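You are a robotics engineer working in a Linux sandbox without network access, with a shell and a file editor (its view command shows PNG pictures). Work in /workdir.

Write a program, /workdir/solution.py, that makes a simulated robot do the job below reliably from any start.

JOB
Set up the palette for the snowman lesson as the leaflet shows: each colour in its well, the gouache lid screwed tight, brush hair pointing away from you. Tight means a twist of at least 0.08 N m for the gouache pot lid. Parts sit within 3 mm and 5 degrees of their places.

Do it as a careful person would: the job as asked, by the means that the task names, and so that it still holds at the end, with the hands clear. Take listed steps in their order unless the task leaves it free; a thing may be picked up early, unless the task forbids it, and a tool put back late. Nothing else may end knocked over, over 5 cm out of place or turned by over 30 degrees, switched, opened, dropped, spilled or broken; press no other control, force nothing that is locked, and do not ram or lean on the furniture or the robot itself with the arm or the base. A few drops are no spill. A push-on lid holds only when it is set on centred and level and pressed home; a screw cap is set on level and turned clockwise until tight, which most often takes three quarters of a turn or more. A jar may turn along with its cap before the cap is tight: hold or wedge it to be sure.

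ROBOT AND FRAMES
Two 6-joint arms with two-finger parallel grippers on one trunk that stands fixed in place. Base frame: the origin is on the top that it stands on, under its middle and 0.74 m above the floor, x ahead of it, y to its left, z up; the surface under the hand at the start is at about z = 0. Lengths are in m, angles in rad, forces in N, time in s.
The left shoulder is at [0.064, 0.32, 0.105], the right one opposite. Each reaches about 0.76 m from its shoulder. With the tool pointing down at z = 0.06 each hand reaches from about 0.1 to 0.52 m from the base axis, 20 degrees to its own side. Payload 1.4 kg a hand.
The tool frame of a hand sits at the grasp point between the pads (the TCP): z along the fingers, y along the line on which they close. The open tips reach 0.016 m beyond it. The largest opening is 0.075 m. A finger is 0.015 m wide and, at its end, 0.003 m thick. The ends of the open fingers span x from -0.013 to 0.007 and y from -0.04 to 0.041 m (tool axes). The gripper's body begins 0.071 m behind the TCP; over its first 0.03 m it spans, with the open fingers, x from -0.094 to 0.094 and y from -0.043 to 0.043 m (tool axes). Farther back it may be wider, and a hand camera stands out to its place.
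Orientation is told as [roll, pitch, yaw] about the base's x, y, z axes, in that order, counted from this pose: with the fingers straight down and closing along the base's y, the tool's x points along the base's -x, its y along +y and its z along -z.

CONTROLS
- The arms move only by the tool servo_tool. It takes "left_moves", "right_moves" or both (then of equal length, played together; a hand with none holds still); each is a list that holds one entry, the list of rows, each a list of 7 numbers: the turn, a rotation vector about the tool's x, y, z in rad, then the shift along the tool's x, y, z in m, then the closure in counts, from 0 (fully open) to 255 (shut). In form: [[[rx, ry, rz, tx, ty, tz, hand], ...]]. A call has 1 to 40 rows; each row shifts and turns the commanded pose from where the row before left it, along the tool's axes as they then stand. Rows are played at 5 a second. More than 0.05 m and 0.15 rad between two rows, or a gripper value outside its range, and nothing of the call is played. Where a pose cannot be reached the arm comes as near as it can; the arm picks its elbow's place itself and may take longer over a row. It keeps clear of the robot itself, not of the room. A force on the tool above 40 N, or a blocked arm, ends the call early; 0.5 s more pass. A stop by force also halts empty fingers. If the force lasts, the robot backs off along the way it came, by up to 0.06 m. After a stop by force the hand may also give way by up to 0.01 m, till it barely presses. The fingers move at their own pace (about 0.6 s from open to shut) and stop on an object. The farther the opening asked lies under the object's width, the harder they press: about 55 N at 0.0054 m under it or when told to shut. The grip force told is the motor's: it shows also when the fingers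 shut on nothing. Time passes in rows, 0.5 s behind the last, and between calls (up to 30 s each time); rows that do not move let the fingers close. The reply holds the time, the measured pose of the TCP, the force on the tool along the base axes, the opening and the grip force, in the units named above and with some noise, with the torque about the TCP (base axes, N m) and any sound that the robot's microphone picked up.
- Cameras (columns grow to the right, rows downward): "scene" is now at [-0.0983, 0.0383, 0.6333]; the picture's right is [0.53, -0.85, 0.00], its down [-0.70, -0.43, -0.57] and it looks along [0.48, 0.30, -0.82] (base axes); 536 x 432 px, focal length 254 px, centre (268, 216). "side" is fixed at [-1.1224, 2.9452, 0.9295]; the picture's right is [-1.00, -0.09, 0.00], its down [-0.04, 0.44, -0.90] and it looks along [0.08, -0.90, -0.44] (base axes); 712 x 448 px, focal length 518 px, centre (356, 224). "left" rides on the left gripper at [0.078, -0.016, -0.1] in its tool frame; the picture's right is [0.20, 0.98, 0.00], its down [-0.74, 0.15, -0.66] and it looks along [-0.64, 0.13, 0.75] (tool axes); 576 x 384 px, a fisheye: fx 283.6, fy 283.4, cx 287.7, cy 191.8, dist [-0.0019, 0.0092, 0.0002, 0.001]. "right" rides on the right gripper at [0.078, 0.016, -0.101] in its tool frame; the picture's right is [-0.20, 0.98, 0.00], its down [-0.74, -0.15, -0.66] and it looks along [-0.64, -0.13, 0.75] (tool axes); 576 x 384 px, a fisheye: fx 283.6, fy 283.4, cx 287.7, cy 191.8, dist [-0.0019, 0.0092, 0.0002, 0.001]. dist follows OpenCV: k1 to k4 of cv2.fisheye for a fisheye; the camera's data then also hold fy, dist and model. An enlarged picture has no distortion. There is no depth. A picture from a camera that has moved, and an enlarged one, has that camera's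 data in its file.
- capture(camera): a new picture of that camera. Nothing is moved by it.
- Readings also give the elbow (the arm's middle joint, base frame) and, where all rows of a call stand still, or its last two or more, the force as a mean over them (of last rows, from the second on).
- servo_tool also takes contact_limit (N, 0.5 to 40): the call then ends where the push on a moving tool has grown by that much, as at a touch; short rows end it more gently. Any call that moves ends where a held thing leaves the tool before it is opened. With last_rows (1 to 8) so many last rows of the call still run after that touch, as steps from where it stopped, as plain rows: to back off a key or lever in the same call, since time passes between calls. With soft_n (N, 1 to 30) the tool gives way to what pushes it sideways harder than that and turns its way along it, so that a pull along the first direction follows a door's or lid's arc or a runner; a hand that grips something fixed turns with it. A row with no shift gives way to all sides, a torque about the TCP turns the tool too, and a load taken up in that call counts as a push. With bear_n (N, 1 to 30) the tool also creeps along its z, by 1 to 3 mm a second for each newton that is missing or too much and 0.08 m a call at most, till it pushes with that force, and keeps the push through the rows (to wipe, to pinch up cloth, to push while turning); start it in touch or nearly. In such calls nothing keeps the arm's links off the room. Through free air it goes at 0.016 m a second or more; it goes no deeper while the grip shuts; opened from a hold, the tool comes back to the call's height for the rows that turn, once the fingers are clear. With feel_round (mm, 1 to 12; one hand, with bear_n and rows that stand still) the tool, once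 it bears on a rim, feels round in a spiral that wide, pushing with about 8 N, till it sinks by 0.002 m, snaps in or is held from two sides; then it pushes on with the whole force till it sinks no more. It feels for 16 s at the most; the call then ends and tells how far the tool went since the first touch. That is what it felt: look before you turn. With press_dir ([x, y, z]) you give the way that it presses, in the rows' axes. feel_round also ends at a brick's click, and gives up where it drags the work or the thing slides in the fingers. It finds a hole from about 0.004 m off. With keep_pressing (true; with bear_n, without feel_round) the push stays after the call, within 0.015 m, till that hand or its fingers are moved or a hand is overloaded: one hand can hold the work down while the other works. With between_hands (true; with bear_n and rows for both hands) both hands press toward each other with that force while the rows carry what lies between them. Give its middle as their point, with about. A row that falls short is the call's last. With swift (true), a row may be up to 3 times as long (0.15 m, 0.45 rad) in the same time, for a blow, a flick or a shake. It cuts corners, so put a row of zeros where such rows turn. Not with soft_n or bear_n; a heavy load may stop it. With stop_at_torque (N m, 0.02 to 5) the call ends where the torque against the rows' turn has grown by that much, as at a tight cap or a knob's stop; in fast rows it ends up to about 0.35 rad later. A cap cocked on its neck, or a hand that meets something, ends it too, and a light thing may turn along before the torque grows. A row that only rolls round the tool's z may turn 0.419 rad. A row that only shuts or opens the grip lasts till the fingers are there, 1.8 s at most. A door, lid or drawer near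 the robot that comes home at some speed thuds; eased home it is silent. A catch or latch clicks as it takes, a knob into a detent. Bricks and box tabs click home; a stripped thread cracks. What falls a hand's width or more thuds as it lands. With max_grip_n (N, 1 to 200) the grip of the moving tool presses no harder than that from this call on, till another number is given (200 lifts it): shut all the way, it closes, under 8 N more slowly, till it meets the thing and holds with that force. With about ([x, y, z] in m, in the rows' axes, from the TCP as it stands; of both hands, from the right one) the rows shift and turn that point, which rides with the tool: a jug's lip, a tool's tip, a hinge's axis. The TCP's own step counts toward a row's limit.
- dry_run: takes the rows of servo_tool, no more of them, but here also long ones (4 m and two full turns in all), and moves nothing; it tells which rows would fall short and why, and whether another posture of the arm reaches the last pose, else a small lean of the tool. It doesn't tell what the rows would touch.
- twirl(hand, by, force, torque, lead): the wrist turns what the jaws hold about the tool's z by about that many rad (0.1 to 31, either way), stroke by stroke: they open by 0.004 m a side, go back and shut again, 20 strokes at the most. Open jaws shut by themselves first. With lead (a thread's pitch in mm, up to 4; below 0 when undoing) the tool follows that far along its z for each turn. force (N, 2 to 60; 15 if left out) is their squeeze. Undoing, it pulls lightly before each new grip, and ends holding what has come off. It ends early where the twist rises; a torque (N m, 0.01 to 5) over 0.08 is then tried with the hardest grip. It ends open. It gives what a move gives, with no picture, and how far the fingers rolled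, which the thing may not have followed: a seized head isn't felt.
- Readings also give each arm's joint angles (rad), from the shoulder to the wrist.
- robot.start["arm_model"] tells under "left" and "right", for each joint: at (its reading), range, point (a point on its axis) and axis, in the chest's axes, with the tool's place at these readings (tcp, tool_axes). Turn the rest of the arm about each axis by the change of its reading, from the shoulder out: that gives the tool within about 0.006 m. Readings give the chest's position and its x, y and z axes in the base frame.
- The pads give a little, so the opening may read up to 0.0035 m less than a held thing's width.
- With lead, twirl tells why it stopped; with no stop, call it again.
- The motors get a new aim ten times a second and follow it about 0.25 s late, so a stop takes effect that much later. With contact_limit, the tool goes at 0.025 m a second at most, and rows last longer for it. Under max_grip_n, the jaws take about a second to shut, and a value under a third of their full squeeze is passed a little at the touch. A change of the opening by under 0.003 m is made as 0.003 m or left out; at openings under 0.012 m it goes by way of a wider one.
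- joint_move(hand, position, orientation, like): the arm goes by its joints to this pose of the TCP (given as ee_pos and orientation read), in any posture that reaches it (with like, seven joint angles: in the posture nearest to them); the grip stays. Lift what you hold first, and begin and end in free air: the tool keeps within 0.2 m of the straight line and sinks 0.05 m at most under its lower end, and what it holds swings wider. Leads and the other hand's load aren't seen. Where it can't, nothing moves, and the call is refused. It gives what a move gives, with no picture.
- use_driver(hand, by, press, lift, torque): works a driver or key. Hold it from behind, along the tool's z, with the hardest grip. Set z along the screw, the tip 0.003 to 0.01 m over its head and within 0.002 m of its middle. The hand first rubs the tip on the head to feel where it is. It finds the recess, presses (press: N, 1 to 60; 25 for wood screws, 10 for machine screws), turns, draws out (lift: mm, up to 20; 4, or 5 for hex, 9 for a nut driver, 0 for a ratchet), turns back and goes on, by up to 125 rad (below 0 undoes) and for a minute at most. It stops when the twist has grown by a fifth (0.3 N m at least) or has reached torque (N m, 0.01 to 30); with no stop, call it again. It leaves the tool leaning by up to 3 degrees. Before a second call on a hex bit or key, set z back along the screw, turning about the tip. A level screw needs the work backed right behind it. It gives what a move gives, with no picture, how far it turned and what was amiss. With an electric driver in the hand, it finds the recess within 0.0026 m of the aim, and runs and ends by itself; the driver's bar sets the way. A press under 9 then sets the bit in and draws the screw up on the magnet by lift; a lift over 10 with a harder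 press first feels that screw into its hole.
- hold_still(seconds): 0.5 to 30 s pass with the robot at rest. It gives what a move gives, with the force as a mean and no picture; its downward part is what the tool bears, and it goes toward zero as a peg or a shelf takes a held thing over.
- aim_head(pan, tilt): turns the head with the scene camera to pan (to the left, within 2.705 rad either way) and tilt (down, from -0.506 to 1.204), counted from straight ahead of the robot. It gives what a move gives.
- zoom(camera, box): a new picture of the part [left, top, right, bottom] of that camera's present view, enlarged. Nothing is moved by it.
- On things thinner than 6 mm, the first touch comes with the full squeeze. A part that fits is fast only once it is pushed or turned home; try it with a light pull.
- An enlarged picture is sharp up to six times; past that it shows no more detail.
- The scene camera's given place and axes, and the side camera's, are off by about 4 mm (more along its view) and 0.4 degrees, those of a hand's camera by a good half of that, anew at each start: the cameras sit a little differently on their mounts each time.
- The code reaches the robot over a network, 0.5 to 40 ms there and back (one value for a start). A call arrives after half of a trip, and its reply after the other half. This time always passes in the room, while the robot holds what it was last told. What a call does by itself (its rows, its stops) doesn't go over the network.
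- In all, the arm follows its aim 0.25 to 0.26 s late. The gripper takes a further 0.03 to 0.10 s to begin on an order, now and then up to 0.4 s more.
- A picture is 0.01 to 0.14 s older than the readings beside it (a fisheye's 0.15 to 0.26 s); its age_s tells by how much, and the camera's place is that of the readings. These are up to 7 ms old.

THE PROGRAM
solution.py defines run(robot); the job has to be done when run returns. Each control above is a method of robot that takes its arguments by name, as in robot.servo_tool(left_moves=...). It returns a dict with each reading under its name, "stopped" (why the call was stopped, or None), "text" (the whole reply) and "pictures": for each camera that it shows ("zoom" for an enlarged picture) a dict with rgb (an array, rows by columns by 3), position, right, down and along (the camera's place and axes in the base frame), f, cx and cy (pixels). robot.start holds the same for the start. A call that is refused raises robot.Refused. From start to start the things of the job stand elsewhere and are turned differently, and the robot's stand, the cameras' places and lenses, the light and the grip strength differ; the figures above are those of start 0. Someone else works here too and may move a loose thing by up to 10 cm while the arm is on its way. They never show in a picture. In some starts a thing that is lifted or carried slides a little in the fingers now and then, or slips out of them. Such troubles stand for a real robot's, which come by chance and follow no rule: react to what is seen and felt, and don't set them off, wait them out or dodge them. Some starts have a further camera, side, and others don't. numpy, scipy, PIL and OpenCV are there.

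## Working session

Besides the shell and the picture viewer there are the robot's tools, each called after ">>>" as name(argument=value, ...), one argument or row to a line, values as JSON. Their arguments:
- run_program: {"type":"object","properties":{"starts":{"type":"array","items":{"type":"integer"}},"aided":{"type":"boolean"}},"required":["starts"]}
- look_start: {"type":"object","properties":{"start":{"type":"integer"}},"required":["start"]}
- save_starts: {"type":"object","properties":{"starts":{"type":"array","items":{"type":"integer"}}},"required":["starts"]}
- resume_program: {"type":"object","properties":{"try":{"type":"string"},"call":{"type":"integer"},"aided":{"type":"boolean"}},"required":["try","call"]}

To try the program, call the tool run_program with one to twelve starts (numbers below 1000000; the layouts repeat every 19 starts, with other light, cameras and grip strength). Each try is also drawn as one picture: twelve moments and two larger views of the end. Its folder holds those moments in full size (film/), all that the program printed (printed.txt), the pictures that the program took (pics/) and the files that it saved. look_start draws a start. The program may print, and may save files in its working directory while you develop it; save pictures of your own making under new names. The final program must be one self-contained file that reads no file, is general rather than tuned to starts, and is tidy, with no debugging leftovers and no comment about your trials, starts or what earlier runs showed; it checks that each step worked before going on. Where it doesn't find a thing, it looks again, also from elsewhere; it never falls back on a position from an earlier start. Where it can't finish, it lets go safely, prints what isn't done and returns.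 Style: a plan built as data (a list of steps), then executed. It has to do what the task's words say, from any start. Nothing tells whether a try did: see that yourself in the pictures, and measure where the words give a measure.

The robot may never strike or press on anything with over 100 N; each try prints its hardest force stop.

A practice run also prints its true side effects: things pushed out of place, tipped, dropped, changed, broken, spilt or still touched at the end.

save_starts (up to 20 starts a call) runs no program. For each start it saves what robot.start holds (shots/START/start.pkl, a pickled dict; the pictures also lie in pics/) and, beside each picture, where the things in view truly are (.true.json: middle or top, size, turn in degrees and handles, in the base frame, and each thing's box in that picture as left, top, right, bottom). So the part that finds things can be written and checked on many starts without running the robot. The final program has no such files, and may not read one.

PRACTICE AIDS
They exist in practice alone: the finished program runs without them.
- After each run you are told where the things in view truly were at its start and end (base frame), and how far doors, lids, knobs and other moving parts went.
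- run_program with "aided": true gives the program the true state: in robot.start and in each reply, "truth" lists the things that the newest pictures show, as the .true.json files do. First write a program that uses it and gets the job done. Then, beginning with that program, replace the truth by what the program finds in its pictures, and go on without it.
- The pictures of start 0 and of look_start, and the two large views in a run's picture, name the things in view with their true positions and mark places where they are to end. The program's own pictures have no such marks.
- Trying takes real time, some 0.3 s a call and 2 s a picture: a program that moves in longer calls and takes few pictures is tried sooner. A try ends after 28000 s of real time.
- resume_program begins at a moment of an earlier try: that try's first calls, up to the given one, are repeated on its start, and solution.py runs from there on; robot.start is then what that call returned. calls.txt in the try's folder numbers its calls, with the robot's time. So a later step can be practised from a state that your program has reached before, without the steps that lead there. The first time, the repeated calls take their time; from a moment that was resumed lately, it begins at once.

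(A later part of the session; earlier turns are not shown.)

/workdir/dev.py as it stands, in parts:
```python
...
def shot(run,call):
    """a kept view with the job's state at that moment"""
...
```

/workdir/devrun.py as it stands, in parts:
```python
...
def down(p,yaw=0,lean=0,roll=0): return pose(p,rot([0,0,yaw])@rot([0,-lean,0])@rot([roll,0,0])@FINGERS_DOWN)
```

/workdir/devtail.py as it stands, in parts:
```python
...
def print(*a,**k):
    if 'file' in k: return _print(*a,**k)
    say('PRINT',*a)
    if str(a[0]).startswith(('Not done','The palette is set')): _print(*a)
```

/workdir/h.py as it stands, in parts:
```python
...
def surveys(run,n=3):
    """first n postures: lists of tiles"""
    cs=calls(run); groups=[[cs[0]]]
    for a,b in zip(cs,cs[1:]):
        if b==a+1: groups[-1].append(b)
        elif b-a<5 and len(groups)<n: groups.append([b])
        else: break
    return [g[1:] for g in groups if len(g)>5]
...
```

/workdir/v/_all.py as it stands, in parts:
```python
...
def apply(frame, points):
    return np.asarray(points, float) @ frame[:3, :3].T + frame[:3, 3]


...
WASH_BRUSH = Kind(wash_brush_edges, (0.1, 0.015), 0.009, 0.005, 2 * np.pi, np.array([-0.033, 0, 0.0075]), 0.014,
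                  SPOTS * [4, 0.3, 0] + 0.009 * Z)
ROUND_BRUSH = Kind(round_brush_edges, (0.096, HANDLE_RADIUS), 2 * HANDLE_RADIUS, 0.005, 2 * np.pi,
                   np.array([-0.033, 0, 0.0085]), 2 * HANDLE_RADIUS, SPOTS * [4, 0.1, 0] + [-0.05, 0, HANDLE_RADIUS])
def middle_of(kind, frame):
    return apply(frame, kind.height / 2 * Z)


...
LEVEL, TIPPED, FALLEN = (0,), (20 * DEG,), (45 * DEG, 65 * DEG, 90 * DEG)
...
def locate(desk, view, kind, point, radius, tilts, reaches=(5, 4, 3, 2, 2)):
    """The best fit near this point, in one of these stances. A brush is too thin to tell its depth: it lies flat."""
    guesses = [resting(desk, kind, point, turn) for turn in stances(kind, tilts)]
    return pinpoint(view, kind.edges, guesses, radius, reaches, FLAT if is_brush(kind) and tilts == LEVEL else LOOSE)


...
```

>>> run_program(
  starts=[0,1,3,7,8,11,14,15],
  aided=true,
)

```text
start 0: the program ran to its end; ended at 852 s after 530 calls; force stops 0; side effects: none; picture: runs/020_start0/film.png
truly, at the start (base frame, m): ochre paint pan middle [0.406, 0.588, 0.02], turned 161.0 degrees; orange paint pan middle [0.199, 0.37, 0.02], turned -99.0 degrees; lemon paint pan middle [0.487, 0.697, 0.02], turned 43.0 degrees; leaf green paint pan middle [0.279, 0.547, 0.02], turned -1.0 degrees; turquoise paint pan middle [0.478, 0.597, 0.02], turned 114.0 degrees; cobalt paint pan middle [0.343, 0.538, 0.02], turned 130.0 degrees; violet paint pan middle [0.044, 0.508, 0.011], turned 30.0 degrees; grey paint pan middle [0.331, 0.726, 0.02], turned 119.0 degrees; sienna paint pan middle [0.234, 0.66, 0.02], turned -24.0 degrees; red paint pan middle [0.414, 0.515, 0.02], turned 81.0 degrees; rose paint pan middle [0.099, 0.429, 0.011], turned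 43.0 degrees; black paint pan middle [0.412, 0.715, 0.02], turned 166.0 degrees; mixing dish middle [0.3, 0.015, 0.02], turned 0.0 degrees; steel dipper middle [0.505, -0.045, 0.032], turned -94.0 degrees; square gouache pot middle [0.143, 0.434, 0.026], turned -79.0 degrees; teal wash brush middle [0.349, -0.075, 0.029], turned 0.0 degrees
truly, at the end (base frame, m): ochre paint pan middle [0.278, 0.37, 0.025], turned 90.0 degrees; orange paint pan middle [0.326, 0.37, 0.025], turned -90.0 degrees; lemon paint pan middle [0.375, 0.37, 0.025], turned 0.0 degrees; leaf green paint pan middle [0.422, 0.37, 0.025], turned 90.0 degrees; turquoise paint pan middle [0.422, 0.315, 0.025], turned 90.0 degrees; cobalt paint pan middle [0.422, 0.271, 0.025], turned 0.0 degrees; violet paint pan middle [0.422, 0.228, 0.025], turned -90.0 degrees; grey paint pan middle [0.423, 0.183, 0.025], turned -90.0 degrees; sienna paint pan middle [0.278, 0.315, 0.025], turned -90.0 degrees; red paint pan middle [0.279, 0.271, 0.025], turned 0.0 degrees; rose paint pan middle [0.278, 0.227, 0.025], turned 90.0 degrees; black paint pan middle [0.278, 0.183, 0.025], turned 180.0 degrees; mixing dish middle [0.35, 0.249, 0.025], turned -90.0 degrees; steel dipper middle [0.4, 0.129, 0.037], turned 116.0 degrees; square gouache pot middle [0.295, 0.128, 0.037], turned 0.0 degrees; teal wash brush middle [0.349, 0.456, 0.043], turned 0.0 degrees
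The palette is set up.

start 1: the program ran to its end; ended at 773 s after 491 calls; force stops 0; side effects: none; picture: runs/020_start1/film.png
truly, at the start (base frame, m): ochre paint pan middle [0.448, 0.593, 0.02], turned 20.0 degrees; orange paint pan middle [0.028, 0.416, 0.011], turned 76.0 degrees; lemon paint pan middle [0.455, 0.652, 0.02], turned -85.0 degrees; leaf green paint pan middle [0.052, 0.546, 0.011], turned -68.0 degrees; turquoise paint pan middle [0.486, 0.535, 0.02], turned -95.0 degrees; cobalt paint pan middle [0.235, 0.61, 0.02], turned -168.0 degrees; violet paint pan middle [0.305, 0.537, 0.02], turned 86.0 degrees; grey paint pan middle [0.369, 0.701, 0.02], turned -156.0 degrees; sienna paint pan middle [0.099, 0.683, 0.011], turned 4.0 degrees; red paint pan middle [0.407, 0.516, 0.02], turned -132.0 degrees; rose paint pan middle [0.214, 0.384, 0.02], turned -158.0 degrees; black paint pan middle [0.474, 0.744, 0.017], turned 0.0 degrees; mixing dish middle [0.291, 0.015, 0.02], turned -24.0 degrees; steel dipper middle [0.472, 0.034, 0.032], turned -14.0 degrees; square gouache pot middle [0.236, 0.54, 0.032], turned -73.0 degrees; teal wash brush middle [0.349, -0.075, 0.029], turned 0.0 degrees
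truly, at the end (base frame, m): ochre paint pan middle [0.278, 0.37, 0.025], turned 0.0 degrees; orange paint pan middle [0.326, 0.37, 0.025], turned 0.0 degrees; lemon paint pan middle [0.375, 0.37, 0.025], turned -90.0 degrees; leaf green paint pan middle [0.422, 0.37, 0.025], turned -90.0 degrees; turquoise paint pan middle [0.422, 0.316, 0.025], turned -90.0 degrees; cobalt paint pan middle [0.422, 0.271, 0.025], turned 180.0 degrees; violet paint pan middle [0.422, 0.228, 0.025], turned 90.0 degrees; grey paint pan middle [0.422, 0.184, 0.025], turned 0.0 degrees; sienna paint pan middle [0.277, 0.316, 0.025], turned 90.0 degrees; red paint pan middle [0.278, 0.271, 0.025], turned 179.0 degrees; rose paint pan middle [0.278, 0.227, 0.025], turned 180.0 degrees; black paint pan middle [0.278, 0.183, 0.025], turned -179.0 degrees; mixing dish middle [0.35, 0.25, 0.025], turned -90.0 degrees; steel dipper middle [0.401, 0.129, 0.037], turned 14.0 degrees; square gouache pot middle [0.295, 0.128, 0.037], turned 180.0 degrees; teal wash brush middle [0.348, 0.456, 0.043], turned 0.0 degrees
The palette is set up.

start 3: the program ran to its end; ended at 1055 s after 592 calls; force stops 0; side effects: none; picture: runs/020_start3/film.png
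truly, at the start (base frame, m): ochre paint pan middle [0.431, 0.215, 0.02], turned -179.0 degrees; orange paint pan middle [0.31, 0.225, 0.02], turned -156.0 degrees; lemon paint pan middle [0.515, 0.302, 0.02], turned 143.0 degrees; leaf green paint pan middle [0.203, 0.174, 0.02], turned -19.0 degrees; turquoise paint pan middle [0.348, 0.34, 0.019], turned 28.0 degrees; cobalt paint pan middle [0.241, 0.238, 0.02], turned -127.0 degrees; violet paint pan middle [0.092, 0.018, 0.011], turned 50.0 degrees; grey paint pan middle [0.488, 0.174, 0.02], turned 13.0 degrees; sienna paint pan middle [0.104, 0.125, 0.011], turned 67.0 degrees; red paint pan middle [0.48, 0.112, 0.02], turned 174.0 degrees; rose paint pan middle [0.189, -0.008, 0.02], turned 146.0 degrees; black paint pan middle [0.417, 0.157, 0.02], turned -173.0 degrees; mixing dish middle [0.3, -0.385, 0.02], turned 0.0 degrees; steel dipper middle [0.457, -0.4, 0.032], turned 25.0 degrees; square gouache pot middle [0.163, 0.244, 0.028], turned -20.0 degrees; teal wash brush middle [0.349, -0.475, 0.029], turned 0.0 degrees
truly, at the end (base frame, m): ochre paint pan middle [0.278, -0.03, 0.025], turned -90.0 degrees; orange paint pan middle [0.326, -0.03, 0.025], turned 180.0 degrees; lemon paint pan middle [0.374, -0.03, 0.025], turned 89.0 degrees; leaf green paint pan middle [0.422, -0.03, 0.025], turned -90.0 degrees; turquoise paint pan middle [0.422, -0.085, 0.025], turned -180.0 degrees; cobalt paint pan middle [0.422, -0.129, 0.025], turned 1.0 degrees; violet paint pan middle [0.422, -0.173, 0.025], turned 0.0 degrees; grey paint pan middle [0.422, -0.216, 0.025], turned 90.0 degrees; sienna paint pan middle [0.278, -0.085, 0.025], turned 90.0 degrees; red paint pan middle [0.278, -0.129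, 0.025], turned -90.0 degrees; rose paint pan middle [0.278, -0.173, 0.025], turned 90.0 degrees; black paint pan middle [0.278, -0.217, 0.025], turned -180.0 degrees; mixing dish middle [0.35, -0.151, 0.025], turned -90.0 degrees; steel dipper middle [0.399, -0.273, 0.037], turned 25.0 degrees; square gouache pot middle [0.295, -0.273, 0.037], turned 90.0 degrees; teal wash brush middle [0.349, 0.056, 0.043], turned -1.0 degrees
The palette is set up.

start 7: the program ran to its end; ended at 825 s after 502 calls; force stops 0; side effects: none; picture: runs/020_start7/film.png
truly, at the start (base frame, m): ochre paint pan middle [0.468, 0.495, 0.02], turned -26.0 degrees; orange paint pan middle [0.182, 0.233, 0.02], turned 22.0 degrees; lemon paint pan middle [0.492, 0.612, 0.02], turned 85.0 degrees; leaf green paint pan middle [0.282, 0.553, 0.02], turned 137.0 degrees; turquoise paint pan middle [0.486, 0.435, 0.02], turned -95.0 degrees; cobalt paint pan middle [0.145, 0.384, 0.011], turned 136.0 degrees; violet paint pan middle [0.358, 0.425, 0.02], turned -79.0 degrees; grey paint pan middle [0.36, 0.614, 0.02], turned 116.0 degrees; sienna paint pan middle [0.046, 0.506, 0.011], turned 138.0 degrees; red paint pan middle [0.419, 0.435, 0.02], turned -94.0 degrees; rose paint pan middle [0.17, 0.324, 0.017], turned 3.0 degrees; black paint pan middle [0.433, 0.601, 0.02], turned 96.0 degrees; mixing dish middle [0.3, -0.085, 0.02], turned 0.0 degrees; steel dipper middle [0.449, -0.068, 0.032], turned -111.0 degrees; square gouache pot middle [0.168, 0.444, 0.029], turned 116.0 degrees; teal wash brush middle [0.349, -0.175, 0.029], turned 0.0 degrees
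truly, at the end (base frame, m): ochre paint pan middle [0.278, 0.27, 0.025], turned -90.0 degrees; orange paint pan middle [0.326, 0.27, 0.025], turned 0.0 degrees; lemon paint pan middle [0.374, 0.27, 0.025], turned 1.0 degrees; leaf green paint pan middle [0.423, 0.27, 0.025], turned 90.0 degrees; turquoise paint pan middle [0.422, 0.215, 0.025], turned -90.0 degrees; cobalt paint pan middle [0.422, 0.171, 0.025], turned 90.0 degrees; violet paint pan middle [0.422, 0.127, 0.025], turned 180.0 degrees; grey paint pan middle [0.422, 0.083, 0.025], turned 89.0 degrees; sienna paint pan middle [0.278, 0.215, 0.025], turned -1.0 degrees; red paint pan middle [0.278, 0.171, 0.025], turned -90.0 degrees; rose paint pan middle [0.278, 0.127, 0.025], turned 179.0 degrees; black paint pan middle [0.278, 0.083, 0.025], turned 90.0 degrees; mixing dish middle [0.35, 0.15, 0.025], turned -90.0 degrees; steel dipper middle [0.401, 0.027, 0.037], turned -111.0 degrees; square gouache pot middle [0.295, 0.028, 0.037], turned -88.0 degrees; teal wash brush middle [0.35, 0.356, 0.043], turned 0.0 degrees
The palette is set up.

start 8: the program ran to its end; ended at 2228 s after 942 calls; force stops 0; side effects: none; picture: runs/020_start8/film.png
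truly, at the start (base frame, m): ochre paint pan middle [0.405, 0.327, 0.02], turned 91.0 degrees; orange paint pan middle [0.216, -0.066, 0.02], turned -167.0 degrees; lemon paint pan middle [0.528, 0.289, 0.018], turned 66.0 degrees; leaf green paint pan middle [0.329, 0.213, 0.02], turned 116.0 degrees; turquoise paint pan middle [0.459, 0.341, 0.019], turned 37.0 degrees; cobalt paint pan middle [0.165, 0.284, 0.016], turned 22.0 degrees; violet paint pan middle [0.071, 0.147, 0.011], turned -92.0 degrees; grey paint pan middle [0.317, 0.347, 0.017], turned 166.0 degrees; sienna paint pan middle [0.386, 0.266, 0.02], turned 17.0 degrees; red paint pan middle [0.411, 0.115, 0.02], turned 176.0 degrees; rose paint pan middle [0.116, 0.013, 0.011], turned -62.0 degrees; black paint pan middle [0.456, 0.173, 0.02], turned 15.0 degrees; mixing dish middle [0.297, -0.366, 0.02], turned 174.0 degrees; steel dipper middle [0.513, -0.44, 0.032], turned -34.0 degrees; square gouache pot middle [0.23, 0.128, 0.032], turned 77.0 degrees; teal wash brush middle [0.349, -0.475, 0.029], turned 0.0 degrees
truly, at the end (base frame, m): ochre paint pan middle [0.278, -0.03, 0.025], turned 89.0 degrees; orange paint pan middle [0.326, -0.03, 0.025], turned -90.0 degrees; lemon paint pan middle [0.374, -0.03, 0.025], turned 0.0 degrees; leaf green paint pan middle [0.421, -0.03, 0.025], turned 90.0 degrees; turquoise paint pan middle [0.422, -0.085, 0.025], turned -180.0 degrees; cobalt paint pan middle [0.423, -0.129, 0.025], turned 90.0 degrees; violet paint pan middle [0.144, -0.105, 0.011], turned -105.0 degrees; grey paint pan middle [0.422, -0.217, 0.025], turned 0.0 degrees; sienna paint pan middle [0.278, -0.084, 0.025], turned -180.0 degrees; red paint pan middle [0.278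, -0.129, 0.025], turned 0.0 degrees; rose paint pan middle [0.278, -0.173, 0.025], turned -90.0 degrees; black paint pan middle [0.278, -0.217, 0.025], turned -89.0 degrees; mixing dish middle [0.35, -0.15, 0.025], turned -90.0 degrees; steel dipper middle [0.4, -0.271, 0.037], turned -4.0 degrees; square gouache pot middle [0.295, -0.272, 0.037], turned 0.0 degrees; teal wash brush middle [0.349, 0.057, 0.043], turned 0.0 degrees
Not done: put the violet pan in its place

start 11: the program ran to its end; ended at 1090 s after 612 calls; force stops 0; side effects: none; picture: runs/020_start11/film.png
truly, at the start (base frame, m): ochre paint pan middle [0.514, 0.341, 0.019], turned 141.0 degrees; orange paint pan middle [0.05, 0.077, 0.011], turned -131.0 degrees; lemon paint pan middle [0.337, 0.297, 0.02], turned -170.0 degrees; leaf green paint pan middle [0.366, 0.145, 0.02], turned 60.0 degrees; turquoise paint pan middle [0.447, 0.33, 0.02], turned 44.0 degrees; cobalt paint pan middle [0.161, 0.282, 0.011], turned 83.0 degrees; violet paint pan middle [0.269, 0.279, 0.02], turned -110.0 degrees; grey paint pan middle [0.481, 0.162, 0.02], turned -95.0 degrees; sienna paint pan middle [0.295, 0.143, 0.02], turned 117.0 degrees; red paint pan middle [0.405, 0.208, 0.02], turned 2.0 degrees; rose paint pan middle [0.198, 0.057, 0.02], turned -141.0 degrees; black paint pan middle [0.384, 0.345, 0.017], turned 1.0 degrees; mixing dish middle [0.3, -0.385, 0.02], turned 0.0 degrees; steel dipper middle [0.467, -0.387, 0.032], turned -84.0 degrees; square gouache pot middle [0.229, 0.224, 0.032], turned -79.0 degrees; teal wash brush middle [0.349, -0.475, 0.029], turned 0.0 degrees
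truly, at the end (base frame, m): ochre paint pan middle [0.277, -0.03, 0.025], turned -180.0 degrees; orange paint pan middle [0.326, -0.03, 0.025], turned 0.0 degrees; lemon paint pan middle [0.374, -0.03, 0.025], turned 0.0 degrees; leaf green paint pan middle [0.423, -0.03, 0.025], turned 90.0 degrees; turquoise paint pan middle [0.422, -0.084, 0.025], turned 0.0 degrees; cobalt paint pan middle [0.423, -0.129, 0.025], turned 90.0 degrees; violet paint pan middle [0.422, -0.174, 0.025], turned -90.0 degrees; grey paint pan middle [0.422, -0.216, 0.025], turned -90.0 degrees; sienna paint pan middle [0.279, -0.084, 0.025], turned 90.0 degrees; red paint pan middle [0.278, -0.129, 0.025], turned -179.0 degrees; rose paint pan middle [0.277, -0.173, 0.025], turned -180.0 degrees; black paint pan middle [0.278, -0.217, 0.025], turned -90.0 degrees; mixing dish middle [0.349, -0.15, 0.025], turned -90.0 degrees; steel dipper middle [0.399, -0.273, 0.037], turned -54.0 degrees; square gouache pot middle [0.295, -0.272, 0.037], turned 1.0 degrees; teal wash brush middle [0.349, 0.055, 0.043], turned 0.0 degrees
The palette is set up.

start 14: the program ran to its end; ended at 1157 s after 612 calls; force stops 0; side effects: none; picture: runs/020_start14/film.png
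truly, at the start (base frame, m): ochre paint pan middle [0.436, 0.252, 0.02], turned 5.0 degrees; orange paint pan middle [0.194, -0.118, 0.02], turned -27.0 degrees; lemon paint pan middle [0.504, 0.339, 0.019], turned 144.0 degrees; leaf green paint pan middle [0.358, 0.191, 0.02], turned 120.0 degrees; turquoise paint pan middle [0.486, 0.135, 0.02], turned -95.0 degrees; cobalt paint pan middle [0.199, -0.002, 0.02], turned 11.0 degrees; violet paint pan middle [0.205, 0.075, 0.02], turned 131.0 degrees; grey paint pan middle [0.418, 0.331, 0.02], turned 68.0 degrees; sienna paint pan middle [0.281, 0.189, 0.02], turned -120.0 degrees; red paint pan middle [0.419, 0.135, 0.02], turned -94.0 degrees; rose paint pan middle [0.107, 0.082, 0.011], turned 142.0 degrees; black paint pan middle [0.516, 0.257, 0.02], turned -76.0 degrees; mixing dish middle [0.3, -0.385, 0.02], turned 0.0 degrees; steel dipper middle [0.512, -0.383, 0.032], turned 80.0 degrees; square gouache pot middle [0.044, 0.175, 0.023], turned -106.0 degrees; teal wash brush middle [0.349, -0.475, 0.029], turned 0.0 degrees
truly, at the end (base frame, m): ochre paint pan middle [0.278, -0.03, 0.025], turned 1.0 degrees; orange paint pan middle [0.326, -0.03, 0.025], turned -90.0 degrees; lemon paint pan middle [0.374, -0.03, 0.025], turned -90.0 degrees; leaf green paint pan middle [0.422, -0.03, 0.025], turned 89.0 degrees; turquoise paint pan middle [0.422, -0.085, 0.025], turned 90.0 degrees; cobalt paint pan middle [0.423, -0.129, 0.025], turned 90.0 degrees; violet paint pan middle [0.422, -0.173, 0.025], turned 91.0 degrees; grey paint pan middle [0.422, -0.218, 0.025], turned 90.0 degrees; sienna paint pan middle [0.278, -0.085, 0.025], turned -90.0 degrees; red paint pan middle [0.277, -0.129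, 0.025], turned 180.0 degrees; rose paint pan middle [0.278, -0.173, 0.025], turned -179.0 degrees; black paint pan middle [0.277, -0.217, 0.025], turned -90.0 degrees; mixing dish middle [0.349, -0.15, 0.025], turned -90.0 degrees; steel dipper middle [0.399, -0.271, 0.037], turned 111.0 degrees; square gouache pot middle [0.295, -0.273, 0.037], turned -180.0 degrees; teal wash brush middle [0.349, 0.056, 0.043], turned -1.0 degrees
The palette is set up.

start 15: the program ran to its end; ended at 976 s after 552 calls; force stops 0; side effects: none; picture: runs/020_start15/film.png
truly, at the start (base frame, m): ochre paint pan middle [0.413, 0.222, 0.02], turned -15.0 degrees; orange paint pan middle [0.147, 0.052, 0.011], turned -42.0 degrees; lemon paint pan middle [0.486, 0.312, 0.02], turned -30.0 degrees; leaf green paint pan middle [0.162, 0.297, 0.016], turned 144.0 degrees; turquoise paint pan middle [0.53, 0.196, 0.017], turned 59.0 degrees; cobalt paint pan middle [0.137, 0.163, 0.011], turned -94.0 degrees; violet paint pan middle [0.232, 0.227, 0.02], turned 64.0 degrees; grey paint pan middle [0.486, 0.253, 0.02], turned -91.0 degrees; sienna paint pan middle [0.352, 0.321, 0.02], turned -85.0 degrees; red paint pan middle [0.419, 0.321, 0.02], turned 168.0 degrees; rose paint pan middle [0.168, 0.238, 0.016], turned 0.0 degrees; black paint pan middle [0.457, 0.377, 0.02], turned -148.0 degrees; mixing dish middle [0.3, -0.335, 0.02], turned 0.0 degrees; steel dipper middle [0.493, -0.332, 0.032], turned -145.0 degrees; square gouache pot middle [0.085, 0.081, 0.023], turned 115.0 degrees; teal wash brush middle [0.349, -0.425, 0.029], turned 0.0 degrees
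truly, at the end (base frame, m): ochre paint pan middle [0.278, 0.02, 0.025], turned 91.0 degrees; orange paint pan middle [0.326, 0.02, 0.025], turned 91.0 degrees; lemon paint pan middle [0.374, 0.02, 0.025], turned -91.0 degrees; leaf green paint pan middle [0.422, 0.02, 0.025], turned -180.0 degrees; turquoise paint pan middle [0.422, -0.035, 0.025], turned -90.0 degrees; cobalt paint pan middle [0.422, -0.078, 0.025], turned 180.0 degrees; violet paint pan middle [0.422, -0.124, 0.025], turned 90.0 degrees; grey paint pan middle [0.421, -0.167, 0.025], turned -90.0 degrees; sienna paint pan middle [0.278, -0.035, 0.025], turned -91.0 degrees; red paint pan middle [0.278, -0.08, 0.025], turned 90.0 degrees; rose paint pan middle [0.277, -0.123, 0.025], turned 90.0 degrees; black paint pan middle [0.278, -0.167, 0.025], turned -180.0 degrees; mixing dish middle [0.35, -0.1, 0.025], turned -90.0 degrees; steel dipper middle [0.401, -0.221, 0.037], turned -114.0 degrees; square gouache pot middle [0.295, -0.222, 0.037], turned -180.0 degrees; teal wash brush middle [0.351, 0.105, 0.043], turned 0.0 degrees
The palette is set up.
```

```bash
cd /workdir; cp -r src v/src_run020; for s in 0 1 3 7 11 14 15; do echo "== $s $(tail -1 runs/020_start$s/trace.txt)"; grep -E "TROUBLE|STOPPED|TEXT|UNLOAD|NOT CONF|surveyed|REVIEW|FAILED" runs/020_start$s/trace.txt | cut -c1-170; done; echo == 8;  grep -E "TROUBLE|STOPPED|TEXT|UNLOAD|NOT CONF|surveyed|REVIEW|FAILED|violet" runs/020_start8/trace.txt | grep -v PRINT | cut -c1-170 | head -70
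```

```text
== 0 [530 852s 1432] END
[40 75s 356] surveyed; missing [] doubtful ['gouache pot'] tilted [('gouache pot', 63)]
[282 448s 876] TROUBLE in grasp : the fingers met something on the way to the rose pan
[461 760s 1306]    STOPPED stopped in row 34 (left hand): the torque grew by the amount asked; the commanded pose is now the measured one
[462 761s 1308]    STOPPED stopped in row 3 (left hand): the torque grew by the amount asked; the commanded pose is now the measured one
[504 821s 1386] NOT CONFIRMED round brush 0.84 (3.1 0.0 -0.1 | 0.0 0.0 -0.7) 
[504 821s 1386] TROUBLE in advance : the round brush does not sit in its place
[507 825s 1391] NOT CONFIRMED round brush 0.86 (3.9 -0.3 0.1 | 0.0 -0.0 -0.5) 
== 1 [491 773s 1290] END
[27 48s 240] surveyed; missing [] doubtful [] tilted [('black pan', 28)]
[193 298s 602] NOT CONFIRMED grey pan 0.72 (3.5 -3.4 14.7 | 12.5 -6.6 -2.5) TRUE rel home [0. 0. 0.] yaw 0.0 tilt 0
[193 298s 602] TROUBLE in advance : the grey pan does not sit in its place
[281 445s 811] TROUBLE in carry : the black pan has shifted in the fingers
[350 550s 981] TROUBLE in examine : the dipper is not where it was seen
[364 561s 997] surveyed; missing [] doubtful [] tilted []
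[422 680s 1168]    STOPPED stopped in row 31 (left hand): the torque grew by the amount asked; the commanded pose is now the measured one
[423 681s 1171]    STOPPED stopped in row 3 (left hand): the torque grew by the amount asked; the commanded pose is now the measured one
[465 742s 1248] NOT CONFIRMED round brush 0.87 (2.7 0.3 -0.0 | 0.0 -0.0 -0.2) TRUE rel home [-9.  0. 34.] yaw 0.0 tilt 0
[465 742s 1248] TROUBLE in advance : the round brush does not sit in its place
[468 745s 1253] NOT CONFIRMED round brush 0.88 (3.5 0.2 0.1 | -0.0 -0.0 -0.2) TRUE rel home [-9.  0. 34.] yaw 0.0 tilt 0
== 3 [592 1055s 1672] END
[15 15s 224] surveyed; missing [] doubtful [] tilted [('turquoise pan', 24), ('gouache pot', 14)]
[155 263s 538]    STOPPED stopped in row 4 (left hand): the held thing left the tool; the commanded pose is now the measured one
[155 263s 538] TROUBLE in travel : the left arm was stopped on its way: stopped in row 4 (left hand): the held thing left the tool; the commanded pose is now the measured
[170 275s 560] surveyed; missing [] doubtful [] tilted [('gouache pot', 16)]
[396 696s 1144] TROUBLE in travel : the left arm was stopped on its way: out of reach
[402 716s 1167] TROUBLE in grasp : the fingers met something on the way to the gouache pot
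[411 737s 1198] TROUBLE in inspect_load : the gouache pot is not to be seen in the fingers
[424 748s 1245] surveyed; missing [] doubtful [] tilted []
[426 748s 1268] TROUBLE in inspect_load : the gouache pot is not to be seen in the fingers
[427 748s 1271] TROUBLE in inspect_load : the gouache pot is not to be seen in the fingers
[427 748s 1271] UNLOAD gouache pot
[521 957s 1534]    STOPPED stopped in row 5 (right hand): the torque grew by the amount asked; the commanded pose is now the measured one
[522 958s 1535]    STOPPED stopped in row 3 (right hand): the torque grew by the amount asked; the commanded pose is now the measured one
[564 1013s 1616] NOT CONFIRMED round brush 0.86 (2.5 -0.1 0.1 | -0.0 -0.1 0.2) 
[564 1013s 1616] TROUBLE in advance : the round brush does not sit in its place
[567 1016s 1621] NOT CONFIRMED round brush 0.91 (3.1 -0.3 0.1 | 0.0 -0.0 0.2) 
== 7 [502 825s 1367] END
[27 48s 247] surveyed; missing [] doubtful [] tilted [('rose pan', 15), ('gouache pot', 19)]
[243 365s 688] TROUBLE in travel : the left arm was stopped on its way: out of reach
[245 376s 702] TROUBLE in travel : the left arm was stopped on its way: out of reach
[293 458s 858] NOT CONFIRMED rose pan 0.54 (-2.4 -0.2 4.6 | 2.8 2.0 -0.6) TRUE rel home [0. 0. 0.] yaw 179.0 tilt 0
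[293 458s 858] TROUBLE in advance : the rose pan does not sit in its place
[306 468s 917] surveyed; missing [] doubtful [] tilted [('gouache pot', 18)]
[437 723s 1249]    STOPPED stopped in row 29 (left hand): the torque grew by the amount asked; the commanded pose is now the measured one
[438 724s 1252]    STOPPED stopped in row 3 (left hand): the torque grew by the amount asked; the commanded pose is now the measured one
== 11 [612 1090s 1625] END
[15 15s 220] surveyed; missing [] doubtful [] tilted [('ochre pan', 23), ('black pan', 26)]
[86 179s 418] TROUBLE in carry : the orange pan has shifted in the fingers
[517 955s 1434]    STOPPED stopped in row 5 (right hand): the torque grew by the amount asked; the commanded pose is now the measured one
[518 956s 1437]    STOPPED stopped in row 3 (right hand): the torque grew by the amount asked; the commanded pose is now the measured one
[541 983s 1477] NOT CONFIRMED wash brush 0.81 (-3.4 -0.6 -0.0 | -0.0 -0.0 -0.4) TRUE rel home [-4. -1. -0.] yaw 0.0 tilt 0
[541 983s 1477] TROUBLE in advance : the wash brush does not sit in its place
[545 994s 1489] NOT CONFIRMED wash brush 0.91 (-2.9 -0.6 0.0 | 0.0 -0.0 -0.7) TRUE rel home [-4. -1. -0.] yaw 0.0 tilt 0
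[583 1043s 1558] NOT CONFIRMED round brush 0.86 (4.6 1.0 0.1 | -0.0 -0.0 0.5) 
[583 1043s 1558] TROUBLE in advance : the round brush does not sit in its place
[587 1054s 1568] NOT CONFIRMED round brush 0.85 (5.4 0.8 0.1 | -0.0 -0.0 0.2) 
== 14 [612 1157s 1836] END
[15 15s 195] surveyed; missing [] doubtful [] tilted [('lemon pan', 26)]
[363 622s 1061] TROUBLE in grasp : the fingers met something on the way to the gouache pot
[364 624s 1071] TROUBLE in travel : the left arm has no free way
[369 645s 1097] TROUBLE in grasp : the fingers met something on the way to the gouache pot
[383 658s 1165] surveyed; missing [] doubtful [] tilted []
[392 718s 1218]    STOPPED stopped in row 5 (left hand): the held thing left the tool; the commanded pose is now the measured one
[392 718s 1218] TROUBLE in pick : the gouache pot has slipped out of the fingers
[407 732s 1240] surveyed; missing [] doubtful [] tilted []
[409 748s 1252]    STOPPED stopped in row 32 (left hand): the arm was blocked (arm near the robot's body); the commanded pose is now the measured one
[409 748s 1252] TROUBLE in travel : the left arm was stopped on its way: stopped in row 32 (left hand): the arm was blocked (arm near the robot's body); the commanded pos
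[415 765s 1281] TROUBLE in grasp : the fingers met something on the way to the gouache pot
[429 776s 1324] surveyed; missing [] doubtful [] tilted []
[437 834s 1374] TROUBLE in grasp : the fingers met something on the way to the gouache pot
[493 940s 1530] NOT CONFIRMED dipper 0.51 (0.6 1.9 4.9 | -0.6 -0.5 -0.0) TRUE rel home [-1.  1. -0.] yaw 111.0 tilt 0
[493 940s 1530] TROUBLE in advance : the dipper does not sit in its place
[562 1083s 1737]    STOPPED stopped in row 5 (right hand): the torque grew by the amount asked; the commanded pose is now the measured one
[563 1084s 1738]    STOPPED stopped in row 3 (right hand): the torque grew by the amount asked; the commanded pose is now the measured one
== 15 [552 976s 1516] END
[15 15s 200] surveyed; missing [] doubtful [] tilted [('leaf green pan', 13), ('turquoise pan', 20), ('rose pan', 19)]
[25 69s 265] TROUBLE in travel : the left arm was stopped on its way: out of reach
[262 473s 806] TROUBLE in carry : the sienna pan has shifted in the fingers
[266 479s 819] TROUBLE in carry : the sienna pan has shifted in the fingers
[306 547s 927] TROUBLE in grasp : the fingers did not close on the rose pan
[480 872s 1360]    STOPPED stopped in row 31 (right hand): the torque grew by the amount asked; the commanded pose is now the measured one
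[481 873s 1362]    STOPPED stopped in row 3 (right hand): the torque grew by the amount asked; the commanded pose is now the measured one
[523 928s 1443] NOT CONFIRMED round brush 0.85 (2.5 -1.0 0.0 | 0.0 -0.0 0.1) 
[523 928s 1443] TROUBLE in advance : the round brush does not sit in its place
[527 939s 1455] NOT CONFIRMED round brush 0.88 (2.8 -0.7 0.1 | -0.0 -0.0 -0.1) 
== 8
[40 76s 347] surveyed; missing [] doubtful ['lemon pan'] tilted [('lemon pan', 24), ('turquoise pan', 22), ('cobalt pan', 23), ('grey pan', 17)]
[195 369s 711] TROUBLE in inspect_load : the cobalt pan is not to be seen in the fingers
[197 370s 715] TROUBLE in inspect_load : the cobalt pan is not to be seen in the fingers
[198 370s 717] TROUBLE in inspect_load : the cobalt pan is not to be seen in the fingers
[198 370s 717] UNLOAD cobalt pan
[216 393s 802] surveyed; missing [] doubtful [] tilted [('grey pan', 17)]
[237 457s 880] plan violet pan left cost 0.8 slant 3/0 open 50 home False skew 0 to (142.8 -44.9 0.0 | -0.0 -0.0 -150.0)
[240 473s 897] examine violet pan moved [ 0.9 -2.5 -0.1] 3.8 deg tilt 0.5 z 1.2 score 0.94 ERR [ 0.7 -3.4  1.2]
[245 482s 907] picked violet pan w 33.6 16.4
[246 487s 915]    STOPPED stopped in row 19 (left hand): the held thing left the tool; the commanded pose is now the measured one
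[246 487s 915]    TEXT ['heard: thud']
[246 487s 915] TROUBLE in travel : the left arm was stopped on its way: stopped in row 19 (left hand): the held thing left the tool; the commanded pose is now the measure
[285 539s 1048] surveyed; missing ['violet pan'] doubtful [] tilted [('grey pan', 17)]
[333 781s 1411] TROUBLE in find : the violet pan is nowhere to be seen
[371 838s 1542] surveyed; missing ['violet pan'] doubtful [] tilted [('grey pan', 17)]
[419 1083s 1910] TROUBLE in find : the violet pan is nowhere to be seen
[419 1083s 1910] STEP put the violet pan in its place FAILED
[419 1083s 1910] CHECKPOINT put the violet pan in its place
[421 1094s 1919] TROUBLE in examine : the grey pan is not where it was seen
[435 1106s 1938] surveyed; missing ['violet pan'] doubtful [] tilted [('grey pan', 20)]
[480 1197s 2037]    STOPPED stopped in row 5 (left hand): the held thing left the tool; the commanded pose is now the measured one
[480 1197s 2037] TROUBLE in travel : the left arm was stopped on its way: stopped in row 5 (left hand): the held thing left the tool; the commanded pose is now the measur
[495 1208s 2065] surveyed; missing ['violet pan'] doubtful [] tilted []
[618 1421s 2376]    STOPPED stopped in row 5 (right hand): the held thing left the tool; the commanded pose is now the measured one
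[618 1421s 2376] TROUBLE in pick : the gouache pot has slipped out of the fingers
[634 1436s 2401] surveyed; missing ['violet pan'] doubtful [] tilted []
[723 1598s 2662]    STOPPED stopped in row 5 (right hand): the torque grew by the amount asked; the commanded pose is now the measured one
[724 1599s 2664]    STOPPED stopped in row 3 (right hand): the torque grew by the amount asked; the commanded pose is now the measured one
[807 1702s 2841] surveyed; missing ['violet pan'] doubtful [] tilted []
[855 1927s 3187] TROUBLE in find : the violet pan is nowhere to be seen
[893 1982s 3310] surveyed; missing ['violet pan'] doubtful [] tilted []
[941 2216s 3654] TROUBLE in find : the violet pan is nowhere to be seen
[941 2216s 3654] STEP put the violet pan in its place FAILED
[941 2216s 3654] CHECKPOINT put the violet pan in its place
```

View /workdir/runs/020_start8/film.png

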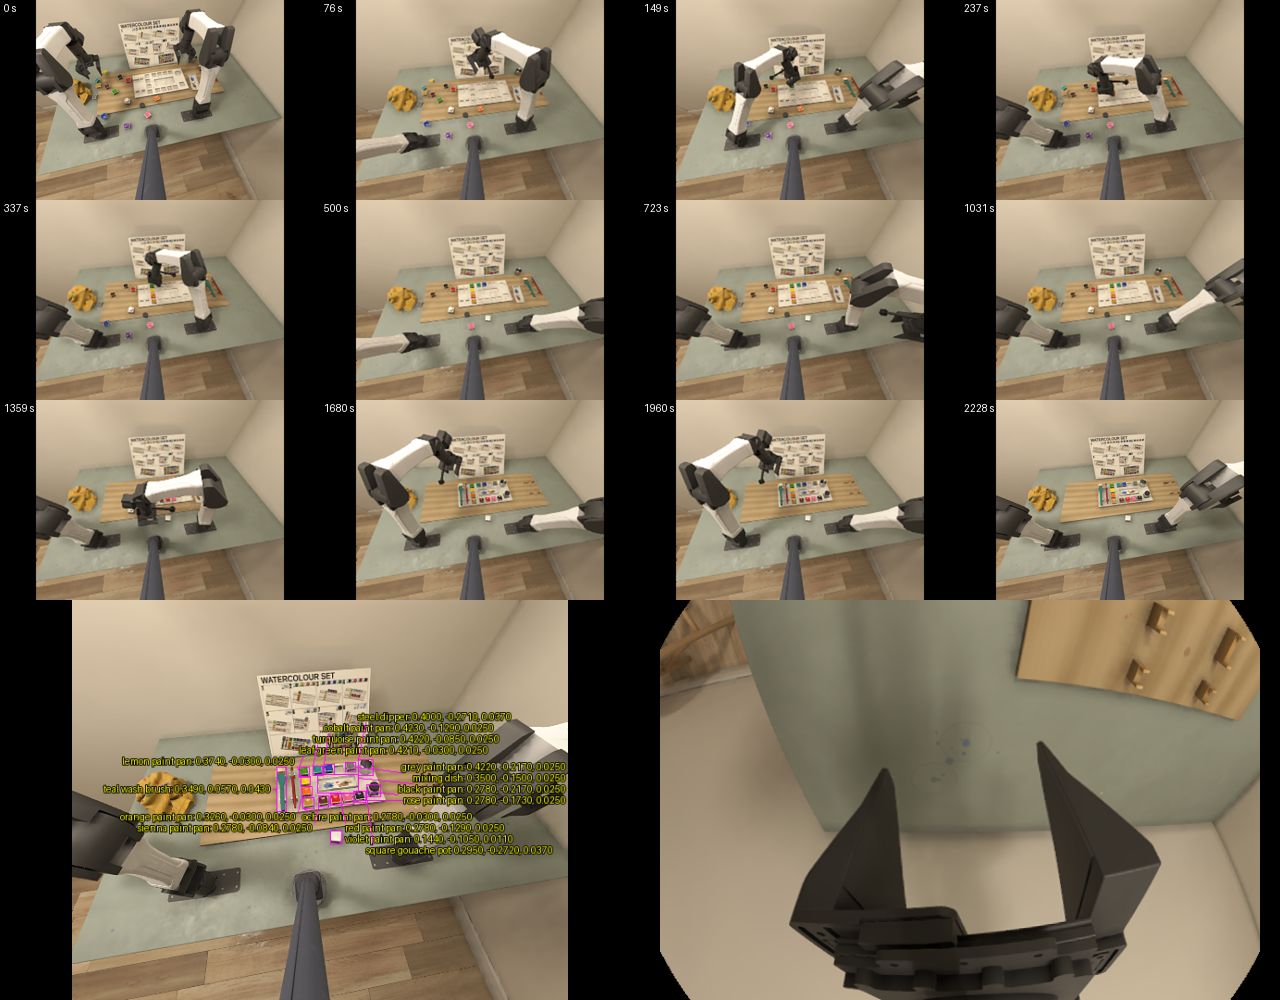

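```bash
cd /workdir
for s in 0 1 15 7; do echo == $s; awk '/STEP put the wash brush/{p=1} p' runs/020_start$s/trace.txt | grep -v "CHECKP\|learn" | cut -c1-150 | head -17; done
```

```text
== 0
[485 791s 1345] STEP put the wash brush in its place done
[485 791s 1346] plan round brush left cost 1.5 slant 20/20 open 27 home True skew 0 to (352.1 421.8 37.6 | 0.0 0.0 -0.2)
[487 797s 1352] examine round brush moved [ 1.  -1.6 -0. ] 0.3 deg tilt 0.1 z 23.8 score 0.65 
[490 802s 1357]    miss [ 0.2  1.  -0.4] [0.1 0.  0.2] F [-0.1, -1.3, -0.1]  
[492 806s 1361] picked round brush w 10.4 27.5
[494 810s 1368] load 0.81/0.42 change (tool axes) [4.2 0.1 1.8] [-0.   5.7 -0.1] y 0.1 w 10.4 
[495 810s 1369] palette 0.94 seen 0.05 (-0.4 0.8 0.0 | -0.1 -0.1 -0.1)
[497 814s 1374]    miss [ 0.5 -0.8  0.2] [0.  0.1 0.1] F [0.3, 0.4, 0.1]  
[498 814s 1376] load 0.76/0.42 change (tool axes) [ 0.4  0.1 -0.4] [ 0.   0.3 -0.1] y 0.2 w 10.4 
[499 816s 1378]    miss [ 0.2  0.9 -1.1] [-0.1 -0.1 -0.1] F [0.4, -0.5, 0.0]  
[500 818s 1381]    miss [ 0.7 -0.   0.8] [-0.1 -0.2 -0.4] F [0.0, -0.6, 2.4]  
[504 821s 1385] palette 0.94 seen 0.06 (0.1 1.0 0.8 | 0.1 0.0 0.1)
[504 821s 1386] NOT CONFIRMED round brush 0.84 (3.1 0.0 -0.1 | 0.0 0.0 -0.7) 
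[504 821s 1386] TROUBLE in advance : the round brush does not sit in its place
[504 821s 1386] PRINT put the round brush in its place: the round brush does not sit in its place
[505 823s 1387] plan round brush left cost 0.0 slant 0/0 open 27 home True skew 0 to (352.1 421.8 37.6 | 0.0 0.0 -0.2)
[507 825s 1391] palette 0.96 seen 0.08 (-1.7 0.4 -0.8 | 0.1 0.2 -0.2)
== 1
[446 712s 1209] STEP put the wash brush in its place done
[446 712s 1210] plan round brush left cost 1.4 slant 20/20 open 27 home True skew 0 to (354.5 419.6 37.6 | 0.0 0.0 -0.1)
[448 717s 1216] examine round brush moved [ 2.6 -0.8 -0.2] 0.5 deg tilt 0.0 z 23.6 score 0.65 ERR [ 3.8 -0.9 -0. ]
[451 722s 1219]    miss [-0.9  0.4  1.1] [ 0.1 -0.1  0.4] F [0.2, 1.2, -0.5]  
[453 725s 1222] picked round brush w 10.4 20.7
[455 730s 1230] load 0.76/0.42 change (tool axes) [4.5 0.2 1.7] [0.  5.9 0. ] y 0.2 w 10.4 TRUE rel home [-9.  0. 34.] yaw 0.0 tilt 0
[456 730s 1232] palette 0.99 seen 0.05 (0.9 0.4 -0.2 | 0.1 -0.0 -0.1)
[458 734s 1235]    miss [-0.4 -0.3  0.1] [0.2 0.1 0.1] F [0.1, 0.0, 0.3]  TRUE rel home [-9.  0. 34.] yaw 0.0 tilt 0
[459 734s 1238] load 0.68/0.43 change (tool axes) [ 0.8  0.1 -0.5] [ 0.   0.1 -0. ] y 0.3 w 10.4 TRUE rel home [-9.  0. 34.] yaw 0.0 tilt 0
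[460 736s 1240]    miss [-0.1  0.1 -0.5] [-0.   0.1  0. ] F [-0.4, -0.3, 0.9]  TRUE rel home [-9.  0. 34.] yaw 0.0 tilt 0
[461 738s 1243]    miss [0.5 0.3 0.2] [-0.   0.   0.1] F [-1.0, 0.1, 4.5]  TRUE rel home [-9.  0. 34.] yaw 0.0 tilt 0
[465 742s 1248] palette 0.93 seen 0.06 (0.3 0.8 0.5 | 0.1 0.1 0.1)
[465 742s 1248] NOT CONFIRMED round brush 0.87 (2.7 0.3 -0.0 | 0.0 -0.0 -0.2) TRUE rel home [-9.  0. 34.] yaw 0.0 tilt 0
[465 742s 1248] TROUBLE in advance : the round brush does not sit in its place
[465 742s 1248] PRINT put the round brush in its place: the round brush does not sit in its place
[466 743s 1249] plan round brush left cost 0.0 slant 0/0 open 27 home True skew 0 to (354.5 419.6 37.6 | 0.0 0.0 -0.1)
[468 745s 1252] palette 0.94 seen 0.09 (-1.2 -0.1 -0.8 | 0.0 -0.0 -0.1)
== 15
[504 901s 1402] STEP put the wash brush in its place done
[504 901s 1403] plan round brush right cost 0.6 slant 10/10 open 27 home True skew 0 to (355.9 64.8 37.6 | 0.0 0.0 0.1)
[506 906s 1408] examine round brush moved [-1.2 -1.2  0.6] 0.3 deg tilt 0.4 z 24.5 score 0.86 
[509 911s 1413]    miss [-0.1 -0.2 -0.1] [ 0.  -0.2  0.1] F [-0.9, 0.5, 0.8]  
[511 914s 1418] picked round brush w 10.4 19.9
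[513 918s 1425] load 0.83/0.40 change (tool axes) [ 2.7 -0.1  2.7] [0.  6.  0.2] y 0.0 w 10.4 
[514 918s 1427] palette 0.94 seen 0.09 (0.0 0.9 0.1 | 0.2 -0.2 -0.1)
[516 921s 1431]    miss [ 0.  -1.2 -0.3] [-0.1  0.3  0.1] F [0.6, 0.7, 0.5]  
[517 921s 1432] load 0.92/0.39 change (tool axes) [-0.1 -0.1 -0.1] [0.1 0.1 0.2] y 0.1 w 10.4 
[518 922s 1434]    miss [ 0.5 -0.3  0.6] [ 0.   0.1 -0.2] F [-0.3, -0.9, 0.0]  
[519 925s 1437]    miss [-0.1 -0.   1.5] [ 0.1 -0.1 -0.1] F [1.3, 3.1, 1.7]  
[523 928s 1443] palette 0.98 seen 0.10 (-1.1 2.3 1.4 | 0.4 -0.3 0.2)
[523 928s 1443] NOT CONFIRMED round brush 0.85 (2.5 -1.0 0.0 | 0.0 -0.0 0.1) 
[523 928s 1443] TROUBLE in advance : the round brush does not sit in its place
[523 928s 1443] PRINT put the round brush in its place: the round brush does not sit in its place
[524 930s 1444] plan round brush left cost 0.0 slant 0/0 open 27 home True skew 0 to (355.9 64.8 37.6 | 0.0 0.0 0.1)
[527 939s 1455] palette 0.97 seen 0.08 (0.0 0.1 -0.3 | 0.1 0.0 0.1)
== 7
[461 759s 1294] STEP put the wash brush in its place done
[461 759s 1295] plan round brush right cost 1.3 slant 0/0 open 27 home False skew 0 to (294.8 -51.9 9.0 | 0.0 0.0 0.0)
[464 765s 1302] examine round brush moved [-4.6 -1.1 -0.5] 0.5 deg tilt 0.1 z 23.2 score 0.90 
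[467 770s 1305]    miss [-0.4 -0.1  1. ] [-0.1  0.1 -0.2] F [-0.4, 0.8, 0.0]  
[469 774s 1309] picked round brush w 10.4 25.7
[471 776s 1313] load 0.82/0.39 change (tool axes) [ 0.2 -0.3  1.5] [-0.1  3.5 -0.4] y -0.5 w 10.4 
[473 780s 1318]    miss [ 1.6 -0.3  0.6] [-0.1  0.   0.1] F [1.2, -0.1, 0.2]  
[474 782s 1320]    miss [ 0.4 -0.4  8.4] [-0.1 -0.1  0.2] F [-0.4, -0.5, -0.3] STOP 
[477 785s 1323] plan round brush left cost 0.5 slant 0/0 open 18 home True skew 0 to (354.0 318.2 37.6 | 0.0 0.0 0.1)
[480 794s 1331] examine round brush moved [ 2.  -4.6  0.7] 0.7 deg tilt 0.2 z 9.7 score 0.87 
[483 799s 1334]    miss [-0.3 -1.2  1.4] [-0.1 -0.1  0. ] F [0.1, 0.3, 0.1]  
[485 802s 1338] picked round brush w 10.4 18.5
[487 806s 1343] load 0.84/0.38 change (tool axes) [ 1.  -0.1 -0.1] [-0.   0.3 -0.1] y -0.2 w 10.4 
[488 806s 1344] palette 0.96 seen 0.07 (-1.4 0.0 -0.7 | 0.0 -0.1 -0.2)
[490 808s 1347]    miss [0.5 0.  1.8] [ 0.2 -0.1 -0.2] F [-0.2, -1.0, -0.4]  
[491 808s 1348] load 0.84/0.39 change (tool axes) [ 0.3 -0.1 -0.1] [-0.   0.4 -0. ] y -0.3 w 10.4 
[492 810s 1350]    miss [ 0.9 -0.4  0.4] [ 0.2  0.4 -0.3] F [-0.6, -0.2, 0.6]  
```

```bash
cd /workdir && export OMP_NUM_THREADS=1 && cat > t61.py <<'EOF'
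"""x of both brushes on their rests, from head tiles"""
from h import *
for run in sorted(os.path.basename(d) for d in glob.glob('runs/020_*')+glob.glob('runs/018_*')):
    G=surveys(run); job=shot(run,G[0][0])[1]; desk=job.desk; out=[]
    for c in G[0]:
        v=shot(run,c)[0]; row=[]
        for kind,y in((WASH_BRUSH,-.36),(ROUND_BRUSH,-.42)):
            p=apply(desk.origin,(0,y,.006))
            f=locate(desk,v,kind,p,.01,LEVEL)
            row.append((f.score,f.seen,apply(inv(desk.origin),middle_of(kind,f.frame))*1e3))
        if min(r[1] for r in row)>.8 and min(r[0] for r in row)>.6: out.append('wash %.1f round %.1f (dy %.1f) %.2f %.2f'%(row[0][2][0],row[1][2][0],row[1][2][1]-row[0][2][1],row[0][0],row[1][0]))
    print(run,out)
EOF
python t61.py
```

```text
018_start0 ['wash 0.1 round 1.0 (dy -60.0) 0.83 0.93', 'wash 0.0 round 0.9 (dy -60.0) 0.86 0.91']
018_start1 ['wash 0.2 round 1.1 (dy -59.9) 0.87 0.91']
018_start13 ['wash 0.0 round 0.8 (dy -59.8) 0.95 0.96', 'wash -0.3 round 0.7 (dy -59.9) 0.94 0.96']
018_start2 ['wash -0.1 round 0.8 (dy -59.8) 0.96 0.90']
018_start4 ['wash 0.1 round 1.1 (dy -59.9) 0.88 0.91']
018_start5 ['wash -0.1 round 0.8 (dy -59.9) 0.94 0.93']
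020_start0 ['wash 0.2 round 1.0 (dy -60.0) 0.85 0.92', 'wash 0.1 round 1.0 (dy -60.0) 0.87 0.90']
020_start1 ['wash 0.2 round 1.1 (dy -59.9) 0.85 0.91']
020_start11 ['wash -0.2 round 0.8 (dy -59.9) 0.96 0.91']
020_start14 ['wash 0.0 round 0.9 (dy -59.9) 0.95 0.93']
020_start15 ['wash 0.0 round 0.9 (dy -59.9) 0.95 0.91']
020_start3 ['wash -0.1 round 0.8 (dy -59.9) 0.96 0.90']
020_start7 ['wash 0.3 round 1.1 (dy -59.8) 0.89 0.96', 'wash 0.3 round 1.2 (dy -59.9) 0.88 0.93']
020_start8 ['wash -0.0 round 0.8 (dy -59.8) 0.94 0.93']
```

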